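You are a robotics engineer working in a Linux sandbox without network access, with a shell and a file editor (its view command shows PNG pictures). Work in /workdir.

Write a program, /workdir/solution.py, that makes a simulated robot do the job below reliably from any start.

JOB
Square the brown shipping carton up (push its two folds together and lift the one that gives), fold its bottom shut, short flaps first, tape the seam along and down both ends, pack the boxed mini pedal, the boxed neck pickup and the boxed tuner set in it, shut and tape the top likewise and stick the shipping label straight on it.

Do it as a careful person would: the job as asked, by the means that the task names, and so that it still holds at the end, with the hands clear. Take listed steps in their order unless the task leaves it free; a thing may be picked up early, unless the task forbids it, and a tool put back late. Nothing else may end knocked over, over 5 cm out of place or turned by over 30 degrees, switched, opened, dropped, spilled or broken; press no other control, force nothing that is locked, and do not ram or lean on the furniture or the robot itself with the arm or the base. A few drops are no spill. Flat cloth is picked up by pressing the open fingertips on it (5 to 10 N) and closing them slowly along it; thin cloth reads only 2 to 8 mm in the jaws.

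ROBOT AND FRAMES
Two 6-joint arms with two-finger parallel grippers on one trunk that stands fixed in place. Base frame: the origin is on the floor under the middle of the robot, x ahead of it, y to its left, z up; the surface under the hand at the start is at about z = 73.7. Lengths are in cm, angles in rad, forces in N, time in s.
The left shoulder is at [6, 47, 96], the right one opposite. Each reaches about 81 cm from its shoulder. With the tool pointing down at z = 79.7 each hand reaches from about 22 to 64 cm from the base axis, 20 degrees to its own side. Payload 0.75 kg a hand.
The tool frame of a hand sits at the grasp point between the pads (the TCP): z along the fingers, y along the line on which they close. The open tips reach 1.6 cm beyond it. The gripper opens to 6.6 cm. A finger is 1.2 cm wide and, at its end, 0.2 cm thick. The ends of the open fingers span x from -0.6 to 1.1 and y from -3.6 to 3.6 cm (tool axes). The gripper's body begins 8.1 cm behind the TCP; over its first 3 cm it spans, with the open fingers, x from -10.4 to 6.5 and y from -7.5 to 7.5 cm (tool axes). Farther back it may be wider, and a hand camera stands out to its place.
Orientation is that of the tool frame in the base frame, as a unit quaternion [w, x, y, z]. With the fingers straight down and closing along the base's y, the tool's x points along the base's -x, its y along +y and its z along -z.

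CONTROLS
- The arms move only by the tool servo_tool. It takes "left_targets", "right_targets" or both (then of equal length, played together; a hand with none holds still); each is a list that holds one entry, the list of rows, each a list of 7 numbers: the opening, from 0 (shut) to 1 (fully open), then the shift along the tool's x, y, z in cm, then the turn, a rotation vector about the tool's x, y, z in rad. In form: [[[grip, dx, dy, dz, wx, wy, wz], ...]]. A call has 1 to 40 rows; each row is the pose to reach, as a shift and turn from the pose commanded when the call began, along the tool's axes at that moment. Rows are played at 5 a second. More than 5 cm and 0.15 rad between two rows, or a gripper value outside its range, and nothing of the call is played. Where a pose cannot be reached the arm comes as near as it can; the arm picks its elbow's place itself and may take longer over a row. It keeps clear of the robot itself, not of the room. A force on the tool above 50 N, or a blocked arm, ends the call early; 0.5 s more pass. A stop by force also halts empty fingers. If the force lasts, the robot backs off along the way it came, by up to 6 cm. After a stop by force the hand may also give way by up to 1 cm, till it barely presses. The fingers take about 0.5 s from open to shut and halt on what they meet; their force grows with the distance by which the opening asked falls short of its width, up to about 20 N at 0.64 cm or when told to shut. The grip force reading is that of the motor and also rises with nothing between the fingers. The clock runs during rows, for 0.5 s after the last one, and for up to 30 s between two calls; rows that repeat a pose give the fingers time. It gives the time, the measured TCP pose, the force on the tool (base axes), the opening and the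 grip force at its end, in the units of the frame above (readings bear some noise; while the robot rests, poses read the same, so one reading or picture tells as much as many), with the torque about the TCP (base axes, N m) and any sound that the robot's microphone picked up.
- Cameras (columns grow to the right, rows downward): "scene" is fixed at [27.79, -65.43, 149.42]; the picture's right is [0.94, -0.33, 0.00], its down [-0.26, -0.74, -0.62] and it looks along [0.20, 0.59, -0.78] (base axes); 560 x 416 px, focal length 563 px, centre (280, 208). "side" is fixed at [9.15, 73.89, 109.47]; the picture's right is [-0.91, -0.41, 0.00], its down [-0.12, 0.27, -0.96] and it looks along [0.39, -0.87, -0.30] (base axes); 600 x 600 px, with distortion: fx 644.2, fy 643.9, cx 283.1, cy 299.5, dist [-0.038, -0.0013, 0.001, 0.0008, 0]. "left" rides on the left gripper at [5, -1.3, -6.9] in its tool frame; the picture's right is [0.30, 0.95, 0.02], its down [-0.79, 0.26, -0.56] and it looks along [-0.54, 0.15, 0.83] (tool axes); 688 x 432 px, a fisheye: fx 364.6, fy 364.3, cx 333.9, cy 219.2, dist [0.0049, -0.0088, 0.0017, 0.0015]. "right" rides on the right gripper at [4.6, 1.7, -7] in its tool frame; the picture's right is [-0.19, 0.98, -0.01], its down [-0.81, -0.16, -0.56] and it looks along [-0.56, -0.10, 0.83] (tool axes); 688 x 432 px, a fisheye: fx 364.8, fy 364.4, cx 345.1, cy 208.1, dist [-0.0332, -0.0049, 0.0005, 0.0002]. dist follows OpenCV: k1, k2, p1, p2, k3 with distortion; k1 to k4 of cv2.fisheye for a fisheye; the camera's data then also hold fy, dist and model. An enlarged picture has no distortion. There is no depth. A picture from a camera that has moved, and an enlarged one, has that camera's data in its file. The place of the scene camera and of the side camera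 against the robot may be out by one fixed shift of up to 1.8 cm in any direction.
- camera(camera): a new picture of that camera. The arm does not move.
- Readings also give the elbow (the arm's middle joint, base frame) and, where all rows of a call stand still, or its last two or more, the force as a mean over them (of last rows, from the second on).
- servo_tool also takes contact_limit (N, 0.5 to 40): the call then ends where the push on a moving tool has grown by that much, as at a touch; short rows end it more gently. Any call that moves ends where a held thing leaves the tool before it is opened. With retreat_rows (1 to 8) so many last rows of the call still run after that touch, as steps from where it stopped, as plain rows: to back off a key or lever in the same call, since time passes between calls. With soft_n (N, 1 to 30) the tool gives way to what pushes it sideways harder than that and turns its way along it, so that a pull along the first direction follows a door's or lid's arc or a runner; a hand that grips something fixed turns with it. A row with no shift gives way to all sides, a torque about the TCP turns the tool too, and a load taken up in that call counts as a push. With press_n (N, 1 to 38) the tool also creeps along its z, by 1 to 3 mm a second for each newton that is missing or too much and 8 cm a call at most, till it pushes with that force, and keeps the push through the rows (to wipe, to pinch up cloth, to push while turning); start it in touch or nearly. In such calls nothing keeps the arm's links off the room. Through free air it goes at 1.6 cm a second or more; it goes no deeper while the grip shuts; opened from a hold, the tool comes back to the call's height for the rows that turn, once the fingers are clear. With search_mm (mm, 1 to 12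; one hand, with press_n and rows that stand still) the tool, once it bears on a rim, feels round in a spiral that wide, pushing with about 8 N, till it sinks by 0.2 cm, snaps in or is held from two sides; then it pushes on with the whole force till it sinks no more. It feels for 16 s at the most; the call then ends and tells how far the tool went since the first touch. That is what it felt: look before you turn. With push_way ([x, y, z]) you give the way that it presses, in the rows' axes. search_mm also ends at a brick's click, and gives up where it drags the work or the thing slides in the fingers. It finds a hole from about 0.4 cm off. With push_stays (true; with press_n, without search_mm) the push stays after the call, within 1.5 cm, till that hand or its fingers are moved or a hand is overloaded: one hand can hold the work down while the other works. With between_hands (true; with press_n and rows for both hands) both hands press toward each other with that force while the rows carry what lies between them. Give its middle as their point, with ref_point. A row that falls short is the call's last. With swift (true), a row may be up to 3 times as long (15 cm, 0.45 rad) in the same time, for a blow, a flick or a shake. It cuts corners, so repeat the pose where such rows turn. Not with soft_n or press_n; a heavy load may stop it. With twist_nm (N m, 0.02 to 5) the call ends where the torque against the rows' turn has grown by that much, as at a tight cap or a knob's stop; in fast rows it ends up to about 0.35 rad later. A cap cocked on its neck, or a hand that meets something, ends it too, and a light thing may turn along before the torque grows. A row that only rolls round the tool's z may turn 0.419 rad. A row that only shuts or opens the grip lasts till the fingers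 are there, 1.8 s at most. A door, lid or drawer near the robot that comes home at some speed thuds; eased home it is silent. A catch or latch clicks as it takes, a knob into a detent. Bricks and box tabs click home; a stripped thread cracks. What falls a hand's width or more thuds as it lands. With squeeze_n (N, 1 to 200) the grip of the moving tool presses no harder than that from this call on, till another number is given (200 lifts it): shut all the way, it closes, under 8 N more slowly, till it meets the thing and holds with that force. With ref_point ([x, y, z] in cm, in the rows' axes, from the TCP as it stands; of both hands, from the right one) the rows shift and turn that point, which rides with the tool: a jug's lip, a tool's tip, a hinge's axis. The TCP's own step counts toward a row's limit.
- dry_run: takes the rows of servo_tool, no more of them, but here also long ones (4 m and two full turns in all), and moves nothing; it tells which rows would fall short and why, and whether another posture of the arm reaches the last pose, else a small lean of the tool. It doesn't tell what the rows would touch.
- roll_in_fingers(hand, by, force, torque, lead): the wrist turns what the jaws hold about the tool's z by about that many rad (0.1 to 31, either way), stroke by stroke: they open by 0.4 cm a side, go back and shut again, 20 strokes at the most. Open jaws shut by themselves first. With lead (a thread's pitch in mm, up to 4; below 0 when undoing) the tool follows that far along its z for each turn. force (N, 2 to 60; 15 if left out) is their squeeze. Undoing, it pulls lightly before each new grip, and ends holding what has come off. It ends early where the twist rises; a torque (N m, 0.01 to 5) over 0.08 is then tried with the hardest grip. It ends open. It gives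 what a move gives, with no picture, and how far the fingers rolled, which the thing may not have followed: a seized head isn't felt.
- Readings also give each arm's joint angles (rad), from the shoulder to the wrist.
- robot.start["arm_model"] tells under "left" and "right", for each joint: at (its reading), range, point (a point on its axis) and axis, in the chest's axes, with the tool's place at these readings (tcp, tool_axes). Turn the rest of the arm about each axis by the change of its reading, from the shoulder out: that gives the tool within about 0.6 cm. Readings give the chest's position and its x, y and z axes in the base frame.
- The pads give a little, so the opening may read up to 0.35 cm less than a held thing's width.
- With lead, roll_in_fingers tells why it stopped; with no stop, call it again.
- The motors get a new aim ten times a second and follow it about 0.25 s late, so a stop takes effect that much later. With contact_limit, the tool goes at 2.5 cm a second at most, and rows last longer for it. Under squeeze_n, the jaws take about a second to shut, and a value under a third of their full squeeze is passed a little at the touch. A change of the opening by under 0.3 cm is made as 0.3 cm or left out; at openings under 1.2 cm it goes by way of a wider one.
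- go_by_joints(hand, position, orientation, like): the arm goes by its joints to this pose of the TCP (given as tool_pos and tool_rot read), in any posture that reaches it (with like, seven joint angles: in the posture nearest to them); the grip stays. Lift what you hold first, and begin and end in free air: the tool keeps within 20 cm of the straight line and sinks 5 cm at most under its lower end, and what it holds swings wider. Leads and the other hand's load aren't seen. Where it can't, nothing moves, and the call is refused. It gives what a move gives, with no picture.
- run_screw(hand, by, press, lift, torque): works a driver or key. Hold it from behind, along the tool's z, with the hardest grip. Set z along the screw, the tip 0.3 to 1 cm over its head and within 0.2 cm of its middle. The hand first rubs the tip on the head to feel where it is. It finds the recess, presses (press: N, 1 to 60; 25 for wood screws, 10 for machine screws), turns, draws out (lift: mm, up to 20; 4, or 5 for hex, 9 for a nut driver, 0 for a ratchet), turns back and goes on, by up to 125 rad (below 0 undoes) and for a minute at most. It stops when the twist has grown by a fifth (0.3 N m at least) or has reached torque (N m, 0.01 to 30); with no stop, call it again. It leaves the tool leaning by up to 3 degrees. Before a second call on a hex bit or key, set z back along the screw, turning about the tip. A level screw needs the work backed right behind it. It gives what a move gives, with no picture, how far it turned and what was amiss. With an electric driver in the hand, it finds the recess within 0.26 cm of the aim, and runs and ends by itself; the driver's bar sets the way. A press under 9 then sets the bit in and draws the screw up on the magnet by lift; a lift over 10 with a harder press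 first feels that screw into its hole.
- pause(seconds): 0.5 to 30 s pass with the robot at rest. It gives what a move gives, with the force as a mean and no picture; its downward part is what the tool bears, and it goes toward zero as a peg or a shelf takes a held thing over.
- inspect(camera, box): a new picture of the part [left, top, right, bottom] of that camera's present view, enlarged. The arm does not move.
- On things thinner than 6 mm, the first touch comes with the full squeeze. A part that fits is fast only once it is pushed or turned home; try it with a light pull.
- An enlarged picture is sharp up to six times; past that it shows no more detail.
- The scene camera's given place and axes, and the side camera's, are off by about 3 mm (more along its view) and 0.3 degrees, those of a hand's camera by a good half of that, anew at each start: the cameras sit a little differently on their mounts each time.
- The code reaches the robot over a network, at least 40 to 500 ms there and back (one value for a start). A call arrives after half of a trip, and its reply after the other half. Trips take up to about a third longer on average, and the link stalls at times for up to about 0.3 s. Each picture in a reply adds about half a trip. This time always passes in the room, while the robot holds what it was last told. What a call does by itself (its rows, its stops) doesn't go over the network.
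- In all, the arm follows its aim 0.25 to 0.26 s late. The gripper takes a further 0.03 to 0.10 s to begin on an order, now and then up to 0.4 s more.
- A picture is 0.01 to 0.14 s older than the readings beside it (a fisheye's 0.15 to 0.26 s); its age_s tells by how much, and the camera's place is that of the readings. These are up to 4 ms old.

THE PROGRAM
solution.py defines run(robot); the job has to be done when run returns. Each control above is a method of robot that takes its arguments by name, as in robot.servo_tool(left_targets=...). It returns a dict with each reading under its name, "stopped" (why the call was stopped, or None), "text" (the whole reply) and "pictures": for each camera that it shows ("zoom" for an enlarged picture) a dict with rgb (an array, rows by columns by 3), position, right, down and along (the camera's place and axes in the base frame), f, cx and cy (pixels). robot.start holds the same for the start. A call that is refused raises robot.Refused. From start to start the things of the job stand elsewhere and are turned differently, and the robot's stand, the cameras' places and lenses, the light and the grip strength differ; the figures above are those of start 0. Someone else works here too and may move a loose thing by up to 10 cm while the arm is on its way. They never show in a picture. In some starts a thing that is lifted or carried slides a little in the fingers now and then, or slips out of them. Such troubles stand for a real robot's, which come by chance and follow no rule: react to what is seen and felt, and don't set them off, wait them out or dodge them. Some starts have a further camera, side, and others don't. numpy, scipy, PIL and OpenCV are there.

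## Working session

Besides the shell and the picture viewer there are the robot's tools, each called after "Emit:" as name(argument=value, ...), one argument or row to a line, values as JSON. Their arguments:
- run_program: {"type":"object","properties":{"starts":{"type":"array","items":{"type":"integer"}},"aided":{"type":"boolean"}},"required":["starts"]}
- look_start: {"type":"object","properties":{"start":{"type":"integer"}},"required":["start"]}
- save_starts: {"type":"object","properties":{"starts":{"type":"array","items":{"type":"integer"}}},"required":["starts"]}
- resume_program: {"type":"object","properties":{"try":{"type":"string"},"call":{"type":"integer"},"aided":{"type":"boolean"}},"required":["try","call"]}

Start 0 reads:
clock: 0.0
left_tool_pos: [41.33, 24.15, 99.09]
left_tool_rot: [-0.007, 0.002, 1.0, 0.005]
left_contact_force: [-0.2, -0.4, -0.1]
left_moment: [-0.01, -0.01, 0.03]
left_finger_gap: 6.6
left_finger_force: 0.0
left_joint angles: [0.574, 0.236, 0.0, 1.492, 0.0, 1.431, 0.571]
left_elbow: [16.8, 40.01, 123.81]
right_tool_pos: [34.62, -6.27, 99.56]
right_tool_rot: [-0.004, -0.003, 1.0, -0.008]
right_contact_force: [-1.1, -1.0, -0.7]
right_moment: [0.03, -0.04, 0.0]
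right_finger_gap: 6.6
right_finger_force: 0.0
right_joint angles: [0.958, 0.522, 0.0, 1.031, 0.0, 1.606, 0.953]
right_elbow: [17.6, -30.5, 119.0]
chest position: [-0.02, 0.02, 95.99]
chest axes: [[1.0, 0.0, 0.0], [0.0, 1.0, 0.0], [0.0, 0.0, 1.0]]
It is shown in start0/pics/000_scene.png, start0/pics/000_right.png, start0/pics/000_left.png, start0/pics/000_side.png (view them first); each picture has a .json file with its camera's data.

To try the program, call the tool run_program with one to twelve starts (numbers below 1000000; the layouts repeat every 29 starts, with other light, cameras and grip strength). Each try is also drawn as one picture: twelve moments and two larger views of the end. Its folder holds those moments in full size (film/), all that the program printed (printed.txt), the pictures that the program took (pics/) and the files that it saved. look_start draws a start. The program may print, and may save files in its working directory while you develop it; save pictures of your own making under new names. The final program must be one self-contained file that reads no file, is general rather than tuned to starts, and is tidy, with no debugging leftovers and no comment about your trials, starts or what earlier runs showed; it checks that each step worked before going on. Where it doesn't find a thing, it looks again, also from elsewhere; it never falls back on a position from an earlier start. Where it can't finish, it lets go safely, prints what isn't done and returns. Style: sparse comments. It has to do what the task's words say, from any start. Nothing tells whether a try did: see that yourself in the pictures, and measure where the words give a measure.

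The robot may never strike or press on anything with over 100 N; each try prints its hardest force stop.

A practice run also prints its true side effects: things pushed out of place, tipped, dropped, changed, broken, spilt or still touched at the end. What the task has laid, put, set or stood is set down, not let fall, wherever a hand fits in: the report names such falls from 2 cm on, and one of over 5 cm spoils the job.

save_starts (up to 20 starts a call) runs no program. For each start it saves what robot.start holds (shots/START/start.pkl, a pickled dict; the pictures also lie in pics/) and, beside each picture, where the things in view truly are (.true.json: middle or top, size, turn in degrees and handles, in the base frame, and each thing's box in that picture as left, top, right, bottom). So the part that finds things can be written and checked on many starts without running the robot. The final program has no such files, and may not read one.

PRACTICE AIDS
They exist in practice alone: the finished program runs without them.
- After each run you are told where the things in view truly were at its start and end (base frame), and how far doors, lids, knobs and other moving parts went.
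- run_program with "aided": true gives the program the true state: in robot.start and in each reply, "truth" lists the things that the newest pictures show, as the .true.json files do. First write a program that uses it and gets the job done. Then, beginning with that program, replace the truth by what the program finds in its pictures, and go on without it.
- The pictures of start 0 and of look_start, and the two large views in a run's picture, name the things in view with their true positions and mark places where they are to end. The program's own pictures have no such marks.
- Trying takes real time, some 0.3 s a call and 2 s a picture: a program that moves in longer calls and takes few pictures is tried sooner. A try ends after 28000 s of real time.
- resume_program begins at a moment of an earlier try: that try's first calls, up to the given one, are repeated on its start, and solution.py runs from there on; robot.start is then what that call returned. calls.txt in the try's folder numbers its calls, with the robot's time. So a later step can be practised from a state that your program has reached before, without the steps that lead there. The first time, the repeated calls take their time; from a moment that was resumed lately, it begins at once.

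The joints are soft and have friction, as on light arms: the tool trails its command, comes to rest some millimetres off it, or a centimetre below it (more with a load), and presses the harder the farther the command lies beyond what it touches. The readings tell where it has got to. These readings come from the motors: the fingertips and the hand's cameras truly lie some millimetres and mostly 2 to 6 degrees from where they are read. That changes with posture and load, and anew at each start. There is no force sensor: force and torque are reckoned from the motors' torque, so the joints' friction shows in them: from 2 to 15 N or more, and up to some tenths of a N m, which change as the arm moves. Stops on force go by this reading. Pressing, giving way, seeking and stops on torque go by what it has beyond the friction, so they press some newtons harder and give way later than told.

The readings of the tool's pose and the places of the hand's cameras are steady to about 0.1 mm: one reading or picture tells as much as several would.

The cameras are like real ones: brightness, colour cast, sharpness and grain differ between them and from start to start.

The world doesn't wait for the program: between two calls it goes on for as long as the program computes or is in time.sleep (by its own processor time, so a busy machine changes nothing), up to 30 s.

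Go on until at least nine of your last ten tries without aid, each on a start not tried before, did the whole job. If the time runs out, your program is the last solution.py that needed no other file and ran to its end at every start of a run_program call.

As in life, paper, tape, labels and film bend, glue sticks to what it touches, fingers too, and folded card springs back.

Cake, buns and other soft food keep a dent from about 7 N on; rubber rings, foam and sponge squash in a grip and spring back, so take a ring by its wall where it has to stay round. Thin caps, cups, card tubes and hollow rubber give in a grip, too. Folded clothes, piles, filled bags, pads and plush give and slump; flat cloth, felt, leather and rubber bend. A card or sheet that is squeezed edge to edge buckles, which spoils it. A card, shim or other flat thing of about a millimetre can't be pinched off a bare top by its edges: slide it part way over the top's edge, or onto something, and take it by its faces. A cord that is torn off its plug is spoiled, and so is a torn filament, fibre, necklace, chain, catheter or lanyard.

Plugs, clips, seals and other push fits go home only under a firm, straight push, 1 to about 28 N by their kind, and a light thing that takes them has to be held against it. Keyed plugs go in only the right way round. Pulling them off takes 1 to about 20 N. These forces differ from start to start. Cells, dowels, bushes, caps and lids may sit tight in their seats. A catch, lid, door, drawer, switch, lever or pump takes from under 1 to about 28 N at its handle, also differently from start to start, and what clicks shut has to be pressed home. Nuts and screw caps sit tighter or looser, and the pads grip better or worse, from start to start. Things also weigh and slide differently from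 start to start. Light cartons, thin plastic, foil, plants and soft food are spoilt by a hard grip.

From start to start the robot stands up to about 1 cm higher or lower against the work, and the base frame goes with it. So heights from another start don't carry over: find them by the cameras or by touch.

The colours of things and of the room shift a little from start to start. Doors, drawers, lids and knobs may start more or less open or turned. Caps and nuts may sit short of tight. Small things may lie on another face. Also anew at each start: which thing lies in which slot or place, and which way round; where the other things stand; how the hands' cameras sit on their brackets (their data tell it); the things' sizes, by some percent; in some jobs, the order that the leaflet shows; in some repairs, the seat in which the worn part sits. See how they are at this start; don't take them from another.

```bash
cd /workdir; ls -laR . | head -60; nproc; free -g; python3 -c "import cv2, scipy, numpy; print(cv2.__version__, scipy.__version__, numpy.__version__)"; for f in start0/pics/*.json; do echo $f; cat $f; echo; done
```

```text
.:
total 16
drwxr-xr-x  4 agent agent 4096 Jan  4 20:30 .
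drwxr-xr-x 22 root  root  4096 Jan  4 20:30 ..
drwxr-xr-x  2 agent agent 4096 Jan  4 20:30 pics
drwxr-xr-x  3 agent agent 4096 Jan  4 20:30 start0

./pics:
total 8
drwxr-xr-x 2 agent agent 4096 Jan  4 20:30 .
drwxr-xr-x 4 agent agent 4096 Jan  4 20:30 ..

./start0:
total 12
drwxr-xr-x 3 agent agent 4096 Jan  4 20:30 .
drwxr-xr-x 4 agent agent 4096 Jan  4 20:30 ..
drwxr-xr-x 2 agent agent 4096 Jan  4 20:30 pics

./start0/pics:
total 1616
drwxr-xr-x 2 agent agent   4096 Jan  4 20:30 .
drwxr-xr-x 3 agent agent   4096 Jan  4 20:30 ..
-rw-r--r-- 1 agent agent    271 Jan  1  1970 000_left.json
-rw-r--r-- 1 agent agent 388040 Jan  1  1970 000_left.png
-rw-r--r-- 1 agent agent    271 Jan  1  1970 000_right.json
-rw-r--r-- 1 agent agent 350350 Jan  1  1970 000_right.png
-rw-r--r-- 1 agent agent    197 Jan  1  1970 000_scene.json
-rw-r--r-- 1 agent agent 362973 Jan  1  1970 000_scene.png
-rw-r--r-- 1 agent agent    272 Jan  1  1970 000_side.json
-rw-r--r-- 1 agent agent 523796 Jan  1  1970 000_side.png
2
               total        used        free      shared  buff/cache   available
Mem:               3           0           3           0           0           3
Swap:              0           0           0
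4.12.0 1.16.1 2.3.5
start0/pics/000_left.json
{"position": [36.46, 22.82, 106.09], "right": [-0.2941, 0.9558, -0.0024], "down": [0.7996, 0.2474, 0.5473], "along": [0.5236, 0.159, -0.837], "f": 364.6, "cx": 333.9, "cy": 219.2, "fy": 364.3, "dist": [0.0049, -0.0088, 0.0017, 0.0015], "model": "fisheye", "age_s": 0.185}
start0/pics/000_right.json
{"position": [30.15, -4.59, 106.51], "right": [0.1854, 0.9826, -0.007], "down": [0.8157, -0.15, 0.5586], "along": [0.548, -0.1093, -0.8293], "f": 364.8, "cx": 345.1, "cy": 208.1, "fy": 364.4, "dist": [-0.0332, -0.0049, 0.0005, 0.0002], "model": "fisheye", "age_s": 0.186}
start0/pics/000_scene.json
{"position": [27.79, -65.43, 149.42], "right": [0.9442, -0.3295, 0.0], "down": [-0.2582, -0.7398, -0.6213], "along": [0.2047, 0.5866, -0.7836], "f": 563.3, "cx": 280.0, "cy": 208.0, "age_s": 0.043}
start0/pics/000_side.json
{"position": [9.15, 73.89, 109.47], "right": [-0.9119, -0.4103, 0.0], "down": [-0.1213, 0.2696, -0.9553], "along": [0.392, -0.8712, -0.2956], "f": 644.2, "cx": 283.1, "cy": 299.5, "fy": 643.9, "dist": [-0.038, -0.0013, 0.001, 0.0008, 0], "model": "radial", "age_s": 0.038}
```

View /workdir/start0/pics/000_scene.png

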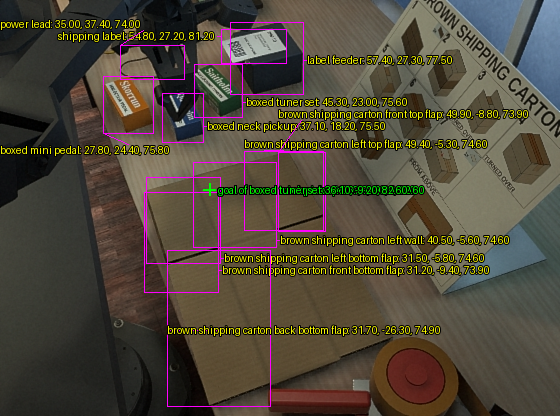

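View /workdir/start0/pics/000_side.png

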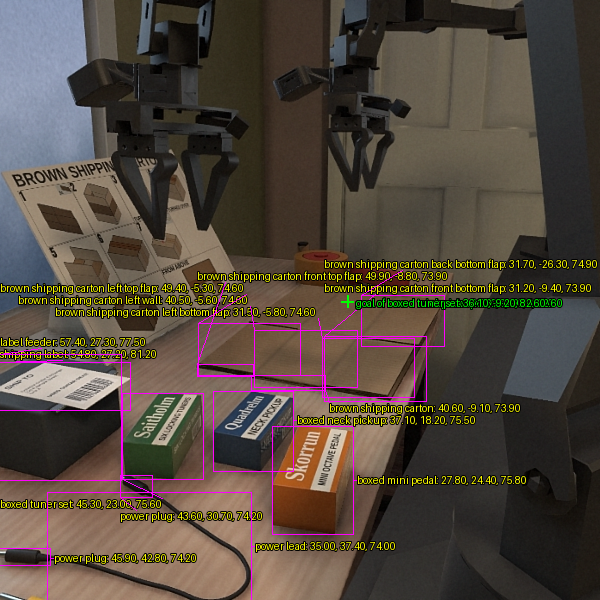

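View /workdir/start0/pics/000_left.png

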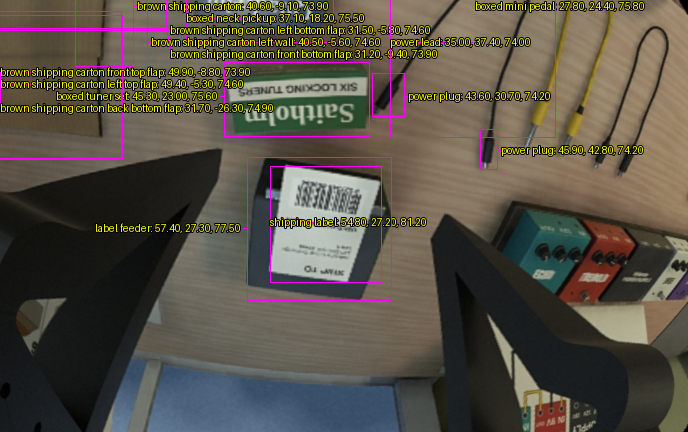

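View /workdir/start0/pics/000_right.png

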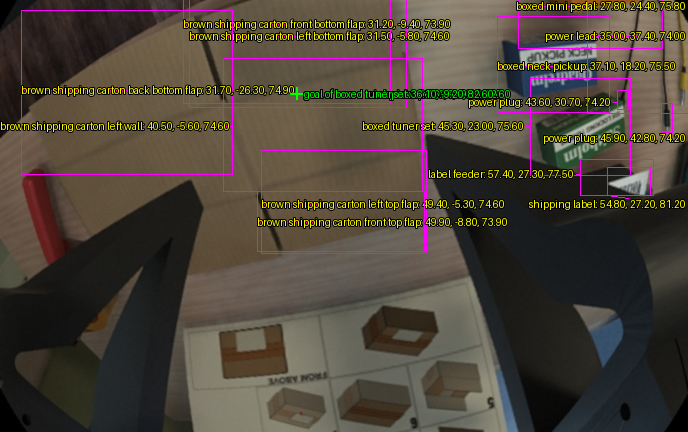

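Emit:
save_starts(
  starts=[0,1,2,3,4,5,6,7,8,9,10,11,12,13,14,15,16,17,18,19],
)

```text
shots/0: start.pkl, pics/000_scene.true.json, pics/000_right.true.json, pics/000_left.true.json, pics/000_side.true.json
shots/1: start.pkl, pics/000_scene.true.json, pics/000_right.true.json, pics/000_left.true.json, pics/000_side.true.json
shots/2: start.pkl, pics/000_scene.true.json, pics/000_right.true.json, pics/000_left.true.json, pics/000_side.true.json
shots/3: start.pkl, pics/000_scene.true.json, pics/000_right.true.json, pics/000_left.true.json, pics/000_side.true.json
shots/4: start.pkl, pics/000_scene.true.json, pics/000_right.true.json, pics/000_left.true.json, pics/000_side.true.json
shots/5: start.pkl, pics/000_scene.true.json, pics/000_right.true.json, pics/000_left.true.json, pics/000_side.true.json
shots/6: start.pkl, pics/000_scene.true.json, pics/000_right.true.json, pics/000_left.true.json, pics/000_side.true.json
shots/7: start.pkl, pics/000_scene.true.json, pics/000_right.true.json, pics/000_left.true.json, pics/000_side.true.json
shots/8: start.pkl, pics/000_scene.true.json, pics/000_right.true.json, pics/000_left.true.json, pics/000_side.true.json
shots/9: start.pkl, pics/000_scene.true.json, pics/000_right.true.json, pics/000_left.true.json, pics/000_side.true.json
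shots/10: start.pkl, pics/000_scene.true.json, pics/000_right.true.json, pics/000_left.true.json, pics/000_side.true.json
shots/11: start.pkl, pics/000_scene.true.json, pics/000_right.true.json, pics/000_left.true.json, pics/000_side.true.json
shots/12: start.pkl, pics/000_scene.true.json, pics/000_right.true.json, pics/000_left.true.json, pics/000_side.true.json
shots/13: start.pkl, pics/000_scene.true.json, pics/000_right.true.json, pics/000_left.true.json, pics/000_side.true.json
shots/14: start.pkl, pics/000_scene.true.json, pics/000_right.true.json, pics/000_left.true.json, pics/000_side.true.json
shots/15: start.pkl, pics/000_scene.true.json, pics/000_right.true.json, pics/000_left.true.json, pics/000_side.true.json
shots/16: start.pkl, pics/000_scene.true.json, pics/000_right.true.json, pics/000_left.true.json, pics/000_side.true.json
shots/17: start.pkl, pics/000_scene.true.json, pics/000_right.true.json, pics/000_left.true.json, pics/000_side.true.json
shots/18: start.pkl, pics/000_scene.true.json, pics/000_right.true.json, pics/000_left.true.json, pics/000_side.true.json
shots/19: start.pkl, pics/000_scene.true.json, pics/000_right.true.json, pics/000_left.true.json, pics/000_side.true.json
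```

```bash
cd /workdir; ls -R shots/0; cat shots/0/pics/*scene.true.json
```

```text
shots/0:
pics
start.pkl

shots/0/pics:
000_left.json
000_left.png
000_left.true.json
000_right.json
000_right.png
000_right.true.json
000_scene.json
000_scene.png
000_scene.true.json
000_side.json
000_side.png
000_side.true.json
{"time_s": 0.0, "things": [{"name": "brown shipping carton", "centre": [40.6, -9.1, 73.9], "size": [24.0, 10.1, 0.4], "yaw": -88.0, "tilt": 0, "foot_top_z": [73.7, 74.1]}, {"name": "boxed mini pedal", "centre": [27.8, 24.4, 75.8], "size": [10.8, 5.5, 4.2], "yaw": -79.0, "tilt": 0, "foot_top_z": [73.7, 77.9], "box": [103, 76, 153, 133]}, {"name": "brown shipping carton inside", "top": [36.1, -9.2, 82.6], "size": [22.8, 15.8], "yaw": -88.0}, {"name": "boxed neck pickup", "centre": [37.1, 18.2, 75.5], "size": [10.0, 5.2, 3.6], "yaw": -86.0, "tilt": 0, "foot_top_z": [73.7, 77.3], "box": [162, 93, 203, 142]}, {"name": "boxed tuner set", "centre": [45.3, 23.0, 75.6], "size": [11.2, 5.0, 3.8], "yaw": -74.0, "tilt": 0, "foot_top_z": [73.7, 77.5], "box": [194, 64, 242, 117]}, {"name": "shipping label", "centre": [54.8, 27.2, 81.2], "size": [7.6, 11.4, 0.0], "yaw": -87.0, "tilt": 0, "foot_top_z": [81.2, 81.3], "box": [221, 29, 286, 63]}, {"name": "brown shipping carton left bottom flap", "centre": [31.5, -5.8, 74.6], "handles": [[28.1, -8.7, 74.7]], "moves": "turns", "axis": [0.03, -1.0, 0.03], "pivot": [35.8, -5.7, 74.6], "now": 0.0, "shut_open": [90.0, 0.0], "box": [146, 177, 220, 263]}, {"name": "power plug", "centre": [43.6, 30.7, 74.2], "size": [1.1, 1.1, 4.4], "yaw": -105.0, "tilt": 90, "foot_top_z": [73.7, 74.8]}, {"name": "brown shipping carton left wall", "centre": [40.5, -5.6, 74.6], "moves": "turns", "axis": [-1.0, -0.03, 0.0], "pivot": [40.7, -14.1, 74.7], "now":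 2.0, "shut_open": [90.0, 0.0], "box": [193, 162, 276, 247]}, {"name": "brown shipping carton front bottom flap", "centre": [31.2, -9.4, 73.9], "handles": [[27.6, -5.6, 73.9]], "moves": "turns", "axis": [-0.03, 1.0, 0.0], "pivot": [35.5, -9.2, 73.9], "now": 0.0, "shut_open": [90.0, 0.0], "box": [144, 192, 218, 292]}, {"name": "label feeder", "centre": [57.4, 27.3, 77.5], "size": [12.0, 11.8, 7.5], "yaw": -87.0, "tilt": 0, "foot_top_z": [73.7, 81.2], "box": [230, 22, 303, 94]}, {"name": "power lead", "centre": [35.0, 37.4, 74.0], "corners": [[28.6, 36.5, 73.9], [41.7, 31.2, 74.2], [43.9, 42.1, 74.2], [29.2, 40.1, 73.9]], "top_z": 74.3, "box": [120, 45, 184, 79]}, {"name": "brown shipping carton left top flap", "centre": [49.4, -5.3, 74.6], "handles": [[52.9, -5.2, 74.6]], "moves": "turns", "axis": [-0.03, 1.0, -0.03], "pivot": [45.1, -5.4, 74.6], "now": 0.0, "shut_open": [90.0, 0.0], "box": [244, 151, 323, 230]}, {"name": "brown shipping carton front top flap", "centre": [49.9, -8.8, 73.9], "handles": [[53.4, -8.7, 73.9]], "moves": "turns", "axis": [0.03, -1.0, 0.0], "pivot": [45.6, -8.9, 73.9], "now": 0.0, "shut_open": [90.0, 0.0], "box": [278, 152, 325, 231]}, {"name": "power plug", "centre": [45.9, 42.8, 74.2], "size": [1.1, 1.1, 4.4], "yaw": -71.0, "tilt": 90, "foot_top_z": [73.7, 74.8]}, {"name": "brown shipping carton back bottom flap", "centre": [31.7, -26.3, 74.9], "handles": [[28.3, -30.3, 74.9]], "moves": "turns", "axis": [0.03, -1.0, 0.0], "pivot": [36.0, -26.2, 74.9], "now": 0.0, "shut_open": [90.0, 0.0], "box": [167, 250, 270, 406]}]}
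```

```bash
cd /workdir; cat > show.py <<'E'
import json,glob,sys,pickle
def things(s):
    d={}
    for f in sorted(glob.glob(f'shots/{s}/pics/*.true.json')):
        for t in json.load(open(f))['things']:
            t=dict(t); t.pop('box',None)
            d[(t['name'],str(t.get('centre')))]=t
    return list(d.values())
if __name__=='__main__':
    for s in sys.argv[1:]:
        print('==',s)
        for t in sorted(things(s),key=lambda t:t['name']): print(t)
E
python3 show.py 0 1 2; python3 -c "
import pickle
d=pickle.load(open('shots/0/start.pkl','rb'))
for k,v in d.items():
    if k!='pictures': print(k,v)
"
```

```text
== 0
{'name': 'boxed mini pedal', 'centre': [27.8, 24.4, 75.8], 'size': [10.8, 5.5, 4.2], 'yaw': -79.0, 'tilt': 0, 'foot_top_z': [73.7, 77.9]}
{'name': 'boxed neck pickup', 'centre': [37.1, 18.2, 75.5], 'size': [10.0, 5.2, 3.6], 'yaw': -86.0, 'tilt': 0, 'foot_top_z': [73.7, 77.3]}
{'name': 'boxed tuner set', 'centre': [45.3, 23.0, 75.6], 'size': [11.2, 5.0, 3.8], 'yaw': -74.0, 'tilt': 0, 'foot_top_z': [73.7, 77.5]}
{'name': 'brown shipping carton', 'centre': [40.6, -9.1, 73.9], 'size': [24.0, 10.1, 0.4], 'yaw': -88.0, 'tilt': 0, 'foot_top_z': [73.7, 74.1]}
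{'name': 'brown shipping carton back bottom flap', 'centre': [31.7, -26.3, 74.9], 'handles': [[28.3, -30.3, 74.9]], 'moves': 'turns', 'axis': [0.03, -1.0, 0.0], 'pivot': [36.0, -26.2, 74.9], 'now': 0.0, 'shut_open': [90.0, 0.0]}
{'name': 'brown shipping carton front bottom flap', 'centre': [31.2, -9.4, 73.9], 'handles': [[27.6, -5.6, 73.9]], 'moves': 'turns', 'axis': [-0.03, 1.0, 0.0], 'pivot': [35.5, -9.2, 73.9], 'now': 0.0, 'shut_open': [90.0, 0.0]}
{'name': 'brown shipping carton front top flap', 'centre': [49.9, -8.8, 73.9], 'handles': [[53.4, -8.7, 73.9]], 'moves': 'turns', 'axis': [0.03, -1.0, 0.0], 'pivot': [45.6, -8.9, 73.9], 'now': 0.0, 'shut_open': [90.0, 0.0]}
{'name': 'brown shipping carton inside', 'top': [36.1, -9.2, 82.6], 'size': [22.8, 15.8], 'yaw': -88.0}
{'name': 'brown shipping carton left bottom flap', 'centre': [31.5, -5.8, 74.6], 'handles': [[28.1, -8.7, 74.7]], 'moves': 'turns', 'axis': [0.03, -1.0, 0.03], 'pivot': [35.8, -5.7, 74.6], 'now': 0.0, 'shut_open': [90.0, 0.0]}
{'name': 'brown shipping carton left top flap', 'centre': [49.4, -5.3, 74.6], 'handles': [[52.9, -5.2, 74.6]], 'moves': 'turns', 'axis': [-0.03, 1.0, -0.03], 'pivot': [45.1, -5.4, 74.6], 'now': 0.0, 'shut_open': [90.0, 0.0]}
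{'name': 'brown shipping carton left wall', 'centre': [40.5, -5.6, 74.6], 'moves': 'turns', 'axis': [-1.0, -0.03, 0.0], 'pivot': [40.7, -14.1, 74.7], 'now': 2.0, 'shut_open': [90.0, 0.0]}
{'name': 'label feeder', 'centre': [57.4, 27.3, 77.5], 'size': [12.0, 11.8, 7.5], 'yaw': -87.0, 'tilt': 0, 'foot_top_z': [73.7, 81.2]}
{'name': 'power lead', 'centre': [35.0, 37.4, 74.0], 'corners': [[28.6, 36.5, 73.9], [41.7, 31.2, 74.2], [43.9, 42.1, 74.2], [29.2, 40.1, 73.9]], 'top_z': 74.3}
{'name': 'power plug', 'centre': [43.6, 30.7, 74.2], 'size': [1.1, 1.1, 4.4], 'yaw': -105.0, 'tilt': 90, 'foot_top_z': [73.7, 74.8]}
{'name': 'power plug', 'centre': [45.9, 42.8, 74.2], 'size': [1.1, 1.1, 4.4], 'yaw': -71.0, 'tilt': 90, 'foot_top_z': [73.7, 74.8]}
{'name': 'shipping label', 'centre': [54.8, 27.2, 81.2], 'size': [7.6, 11.4, 0.0], 'yaw': -87.0, 'tilt': 0, 'foot_top_z': [81.2, 81.3]}
== 1
{'name': 'boxed mini pedal', 'centre': [36.4, 24.5, 75.8], 'size': [10.8, 5.5, 4.2], 'yaw': 64.0, 'tilt': 0, 'foot_top_z': [73.7, 77.9]}
{'name': 'boxed neck pickup', 'centre': [46.5, 20.7, 75.5], 'size': [10.0, 5.2, 3.6], 'yaw': -5.0, 'tilt': 0, 'foot_top_z': [73.7, 77.3]}
{'name': 'boxed tuner set', 'centre': [43.4, 9.6, 75.6], 'size': [11.2, 5.0, 3.8], 'yaw': -107.0, 'tilt': 0, 'foot_top_z': [73.7, 77.5]}
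{'name': 'brown shipping carton back bottom flap', 'centre': [36.6, -25.2, 74.9], 'handles': [[32.8, -28.9, 74.9]], 'moves': 'turns', 'axis': [-0.07, -1.0, 0.0], 'pivot': [40.9, -25.5, 74.9], 'now': 0.0, 'shut_open': [90.0, 0.0]}
{'name': 'brown shipping carton back top flap', 'centre': [55.3, -26.5, 74.9], 'handles': [[58.8, -26.7, 74.9]], 'moves': 'turns', 'axis': [0.07, 1.0, 0.0], 'pivot': [51.0, -26.2, 74.9], 'now': 0.0, 'shut_open': [90.0, 0.0]}
{'name': 'brown shipping carton back wall', 'centre': [45.9, -25.9, 74.9], 'moves': 'turns', 'axis': [-1.0, 0.07, 0.0], 'pivot': [45.1, -37.8, 74.7], 'now': 178.0, 'shut_open': [90.0, 0.0]}
{'name': 'brown shipping carton front bottom flap', 'centre': [37.7, -8.3, 73.9], 'handles': [[34.5, -4.2, 73.9]], 'moves': 'turns', 'axis': [0.07, 1.0, 0.0], 'pivot': [42.0, -8.6, 73.9], 'now': 0.0, 'shut_open': [90.0, 0.0]}
{'name': 'brown shipping carton front top flap', 'centre': [56.4, -9.5, 73.9], 'handles': [[59.9, -9.8, 73.9]], 'moves': 'turns', 'axis': [-0.07, -1.0, 0.0], 'pivot': [52.1, -9.2, 73.9], 'now': 0.0, 'shut_open': [90.0, 0.0]}
{'name': 'brown shipping carton inside', 'top': [42.6, -8.6, 82.6], 'size': [22.8, 15.8], 'yaw': -94.0}
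{'name': 'brown shipping carton left bottom flap', 'centre': [38.3, -4.8, 74.6], 'handles': [[34.7, -7.3, 74.7]], 'moves': 'turns', 'axis': [-0.07, -1.0, 0.03], 'pivot': [42.6, -5.1, 74.6], 'now': 0.0, 'shut_open': [90.0, 0.0]}
{'name': 'brown shipping carton left top flap', 'centre': [56.3, -6.0, 74.6], 'handles': [[59.7, -6.2, 74.6]], 'moves': 'turns', 'axis': [0.07, 1.0, -0.03], 'pivot': [51.9, -5.7, 74.6], 'now': 0.0, 'shut_open': [90.0, 0.0]}
{'name': 'brown shipping carton left wall', 'centre': [47.3, -5.4, 74.6], 'moves': 'turns', 'axis': [-1.0, 0.07, 0.0], 'pivot': [46.7, -13.9, 74.7], 'now': 2.0, 'shut_open': [90.0, 0.0]}
{'name': 'brown shipping carton right bottom flap', 'centre': [36.7, -28.8, 74.2], 'handles': [[33.4, -25.8, 74.1]], 'moves': 'turns', 'axis': [0.07, 1.0, -0.03], 'pivot': [41.0, -29.1, 74.2], 'now': -0.0, 'shut_open': [90.0, 0.0]}
{'name': 'brown shipping carton right top flap', 'centre': [54.7, -30.0, 74.2], 'handles': [[58.1, -30.2, 74.2]], 'moves': 'turns', 'axis': [-0.07, -1.0, 0.03], 'pivot': [50.4, -29.7, 74.2], 'now': -0.0, 'shut_open': [90.0, 0.0]}
{'name': 'brown shipping carton right wall', 'centre': [45.7, -29.4, 74.2], 'moves': 'turns', 'axis': [-1.0, 0.07, 0.0], 'pivot': [46.3, -20.9, 74.1], 'now': 2.0, 'shut_open': [90.0, 0.0]}
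{'name': 'shipping label', 'centre': [65.6, 14.4, 81.3], 'size': [7.6, 11.4, 0.0], 'yaw': -94.0, 'tilt': 0, 'foot_top_z': [81.2, 81.3]}
== 2
{'name': 'boxed mini pedal', 'centre': [33.5, 19.7, 75.9], 'size': [10.8, 5.5, 4.2], 'yaw': -99.0, 'tilt': 0, 'foot_top_z': [73.8, 78.0]}
{'name': 'boxed neck pickup', 'centre': [50.5, 23.7, 75.6], 'size': [10.0, 5.2, 3.6], 'yaw': 85.0, 'tilt': 0, 'foot_top_z': [73.8, 77.4]}
{'name': 'boxed tuner set', 'centre': [41.8, 20.6, 75.7], 'size': [11.2, 5.0, 3.8], 'yaw': 70.0, 'tilt': 0, 'foot_top_z': [73.8, 77.6]}
{'name': 'brown shipping carton', 'centre': [42.6, -10.9, 73.9], 'size': [24.0, 10.1, 0.4], 'yaw': -100.0, 'tilt': 0, 'foot_top_z': [73.8, 74.1]}
{'name': 'brown shipping carton back bottom flap', 'centre': [30.3, -25.9, 74.9], 'handles': [[26.1, -29.1, 74.9]], 'moves': 'turns', 'axis': [-0.18, -0.98, 0.0], 'pivot': [34.5, -26.7, 74.9], 'now': 0.0, 'shut_open': [90.0, 0.0]}
{'name': 'brown shipping carton back wall', 'centre': [39.5, -27.6, 74.9], 'moves': 'turns', 'axis': [-0.98, 0.18, 0.0], 'pivot': [37.3, -39.4, 74.7], 'now': 178.0, 'shut_open': [90.0, 0.0]}
{'name': 'brown shipping carton front bottom flap', 'centre': [33.3, -9.2, 73.9], 'handles': [[30.6, -4.7, 73.9]], 'moves': 'turns', 'axis': [0.18, 0.98, 0.0], 'pivot': [37.6, -10.0, 73.9], 'now': 0.0, 'shut_open': [90.0, 0.0]}
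{'name': 'brown shipping carton front top flap', 'centre': [51.8, -12.6, 73.9], 'handles': [[55.2, -13.2, 73.9]], 'moves': 'turns', 'axis': [-0.18, -0.98, 0.0], 'pivot': [47.5, -11.8, 73.9], 'now': 0.0, 'shut_open': [90.0, 0.0]}
{'name': 'brown shipping carton inside', 'top': [38.2, -10.1, 82.6], 'size': [22.8, 15.8], 'yaw': -100.0}
{'name': 'brown shipping carton left bottom flap', 'centre': [34.3, -5.8, 74.6], 'handles': [[30.4, -7.9, 74.7]], 'moves': 'turns', 'axis': [-0.18, -0.98, 0.03], 'pivot': [38.6, -6.6, 74.6], 'now': 0.0, 'shut_open': [90.0, 0.0]}
{'name': 'brown shipping carton left top flap', 'centre': [52.0, -9.1, 74.6], 'handles': [[55.5, -9.7, 74.6]], 'moves': 'turns', 'axis': [0.18, 0.98, -0.03], 'pivot': [47.8, -8.3, 74.6], 'now': 0.0, 'shut_open': [90.0, 0.0]}
{'name': 'brown shipping carton left wall', 'centre': [43.2, -7.4, 74.6], 'moves': 'turns', 'axis': [-0.98, 0.18, 0.0], 'pivot': [41.7, -15.8, 74.7], 'now': 2.0, 'shut_open': [90.0, 0.0]}
{'name': 'brown shipping carton right bottom flap', 'centre': [30.0, -29.4, 74.2], 'handles': [[27.1, -26.1, 74.1]], 'moves': 'turns', 'axis': [0.18, 0.98, -0.03], 'pivot': [34.3, -30.2, 74.2], 'now': -0.0, 'shut_open': [90.0, 0.0]}
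{'name': 'brown shipping carton right wall', 'centre': [38.9, -31.1, 74.2], 'moves': 'turns', 'axis': [-0.98, 0.18, 0.0], 'pivot': [40.4, -22.7, 74.1], 'now': 2.0, 'shut_open': [90.0, 0.0]}
{'name': 'power lead', 'centre': [42.6, 35.1, 74.0], 'corners': [[36.5, 37.4, 73.9], [36.2, 33.8, 73.9], [50.4, 32.2, 74.3], [50.9, 37.5, 74.3]], 'top_z': 74.3}
{'name': 'shipping label', 'centre': [61.8, 20.1, 81.3], 'size': [7.6, 11.4, 0.0], 'yaw': -74.0, 'tilt': 0, 'foot_top_z': [81.2, 81.3]}
stopped None
text clock: 0.0
left_tool_pos: [41.33, 24.15, 99.09]
left_tool_rot: [-0.007, 0.002, 1.0, 0.005]
left_contact_force: [-0.2, -0.4, -0.1]
left_moment: [-0.01, -0.01, 0.03]
left_finger_gap: 6.6
left_finger_force: 0.0
left_joint angles: [0.574, 0.236, 0.0, 1.492, 0.0, 1.431, 0.571]
left_elbow: [16.8, 40.01, 123.81]
right_tool_pos: [34.62, -6.27, 99.56]
right_tool_rot: [-0.004, -0.003, 1.0, -0.008]
right_contact_force: [-1.1, -1.0, -0.7]
right_moment: [0.03, -0.04, 0.0]
right_finger_gap: 6.6
right_finger_force: 0.0
right_joint angles: [0.958, 0.522, 0.0, 1.031, 0.0, 1.606, 0.953]
right_elbow: [17.6, -30.5, 119.0]
chest position: [-0.02, 0.02, 95.99]
chest axes: [[1.0, 0.0, 0.0], [0.0, 1.0, 0.0], [0.0, 0.0, 1.0]]
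clock 0.0
left_tool_pos [41.33, 24.15, 99.09]
left_tool_rot [-0.007, 0.002, 1.0, 0.005]
left_contact_force [-0.2, -0.4, -0.1]
left_moment [-0.01, -0.01, 0.03]
left_finger_gap 6.6
left_finger_force 0.0
left_joint angles [0.574, 0.236, 0.0, 1.492, 0.0, 1.431, 0.571]
left_elbow [16.8, 40.01, 123.81]
right_tool_pos [34.62, -6.27, 99.56]
right_tool_rot [-0.004, -0.003, 1.0, -0.008]
right_contact_force [-1.1, -1.0, -0.7]
right_moment [0.03, -0.04, 0.0]
right_finger_gap 6.6
right_finger_force 0.0
right_joint angles [0.958, 0.522, 0.0, 1.031, 0.0, 1.606, 0.953]
right_elbow [17.6, -30.5, 119.0]
chest position [-0.02, 0.02, 95.99]
chest axes [[1.0, 0.0, 0.0], [0.0, 1.0, 0.0], [0.0, 0.0, 1.0]]
arm_model {'left': {'at': [0.57404, 0.23632, 0.0, 1.49261, -0.00052, 1.43047, 0.56985], 'range': [[-3.05433, 3.05433], [-1.81514, 1.22173], [0.0, 0.0], [0.03491, 3.10669], [-3.05433, 3.05433], [-1.8326, 2.19911], [-3.05433, 3.05433]], 'point': [[6.0, 47.0, -4.81], [6.0, 47.0, 0.0], [6.0, 47.0, 0.0], [16.76, 40.04, 27.77], [33.34, 29.32, 24.62], [41.63, 23.95, 23.05], [41.48, 24.06, 12.58]], 'axis': [[0.0, 0.0, -1.0], [0.5431, 0.8397, 0.0], [0.0, 0.0, 0.0], [0.5431, 0.8397, 0.0], [-0.8292, 0.5363, 0.1574], [0.5431, 0.8396, 0.0005], [0.0146, -0.0101, 0.9998]], 'slides': [False, False, False, False, False, False, False], 'tcp': [41.35, 24.15, 3.08], 'tool_axes': [[-0.9999, 0.0034, 0.0138], [0.0035, 0.9999, 0.01], [-0.0138, 0.0101, -0.9999]]}, 'right': {'at': [0.95836, 0.52185, 0.0, 1.03219, -0.0007, 1.60605, 0.95278], 'range': [[-3.05433, 3.05433], [-1.81514, 1.22173], [0.0, 0.0], [0.03491, 3.10669], [-3.05433, 3.05433], [-1.8326, 2.19911], [-3.05433, 3.05433]], 'point': [[6.0, -47.0, -4.8], [6.0, -47.0, 0.0], [6.0, -47.0, 0.0], [17.56, -30.54, 23.04], [29.06, -14.18, 23.37], [34.81, -6.0, 23.54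], [34.7, -6.16, 13.07]], 'axis': [[0.0, 0.0, 1.0], [-0.8183, 0.5748, 0.0], [0.0, 0.0, 0.0], [-0.8183, 0.5748, 0.0], [0.5748, 0.8182, 0.0167], [-0.8183, 0.5748, -0.0006], [-0.0101, -0.0155, -0.9998]], 'slides': [False, False, False, False, False, False, False], 'tcp': [34.61, -6.3, 3.57], 'tool_axes': [[-0.9999, -0.0048, 0.0094], [-0.0049, 0.9999, -0.0154], [-0.0093, -0.0155, -0.9998]]}}
```

```bash
cd /workdir; python3 -c "
from PIL import Image
ims=[Image.open(f'shots/{i}/pics/000_scene.png') for i in range(12)]
print([i.size for i in ims])
W=Image.new('RGB',(560*3,416*4))
for i,m in enumerate(ims): W.paste(m,(560*(i%3),416*(i//3)))
W.save('m.png')
"
```

```text
[(560, 416), (560, 416), (560, 416), (560, 416), (560, 416), (560, 416), (560, 416), (560, 416), (560, 416), (560, 416), (560, 416), (560, 416)]
```

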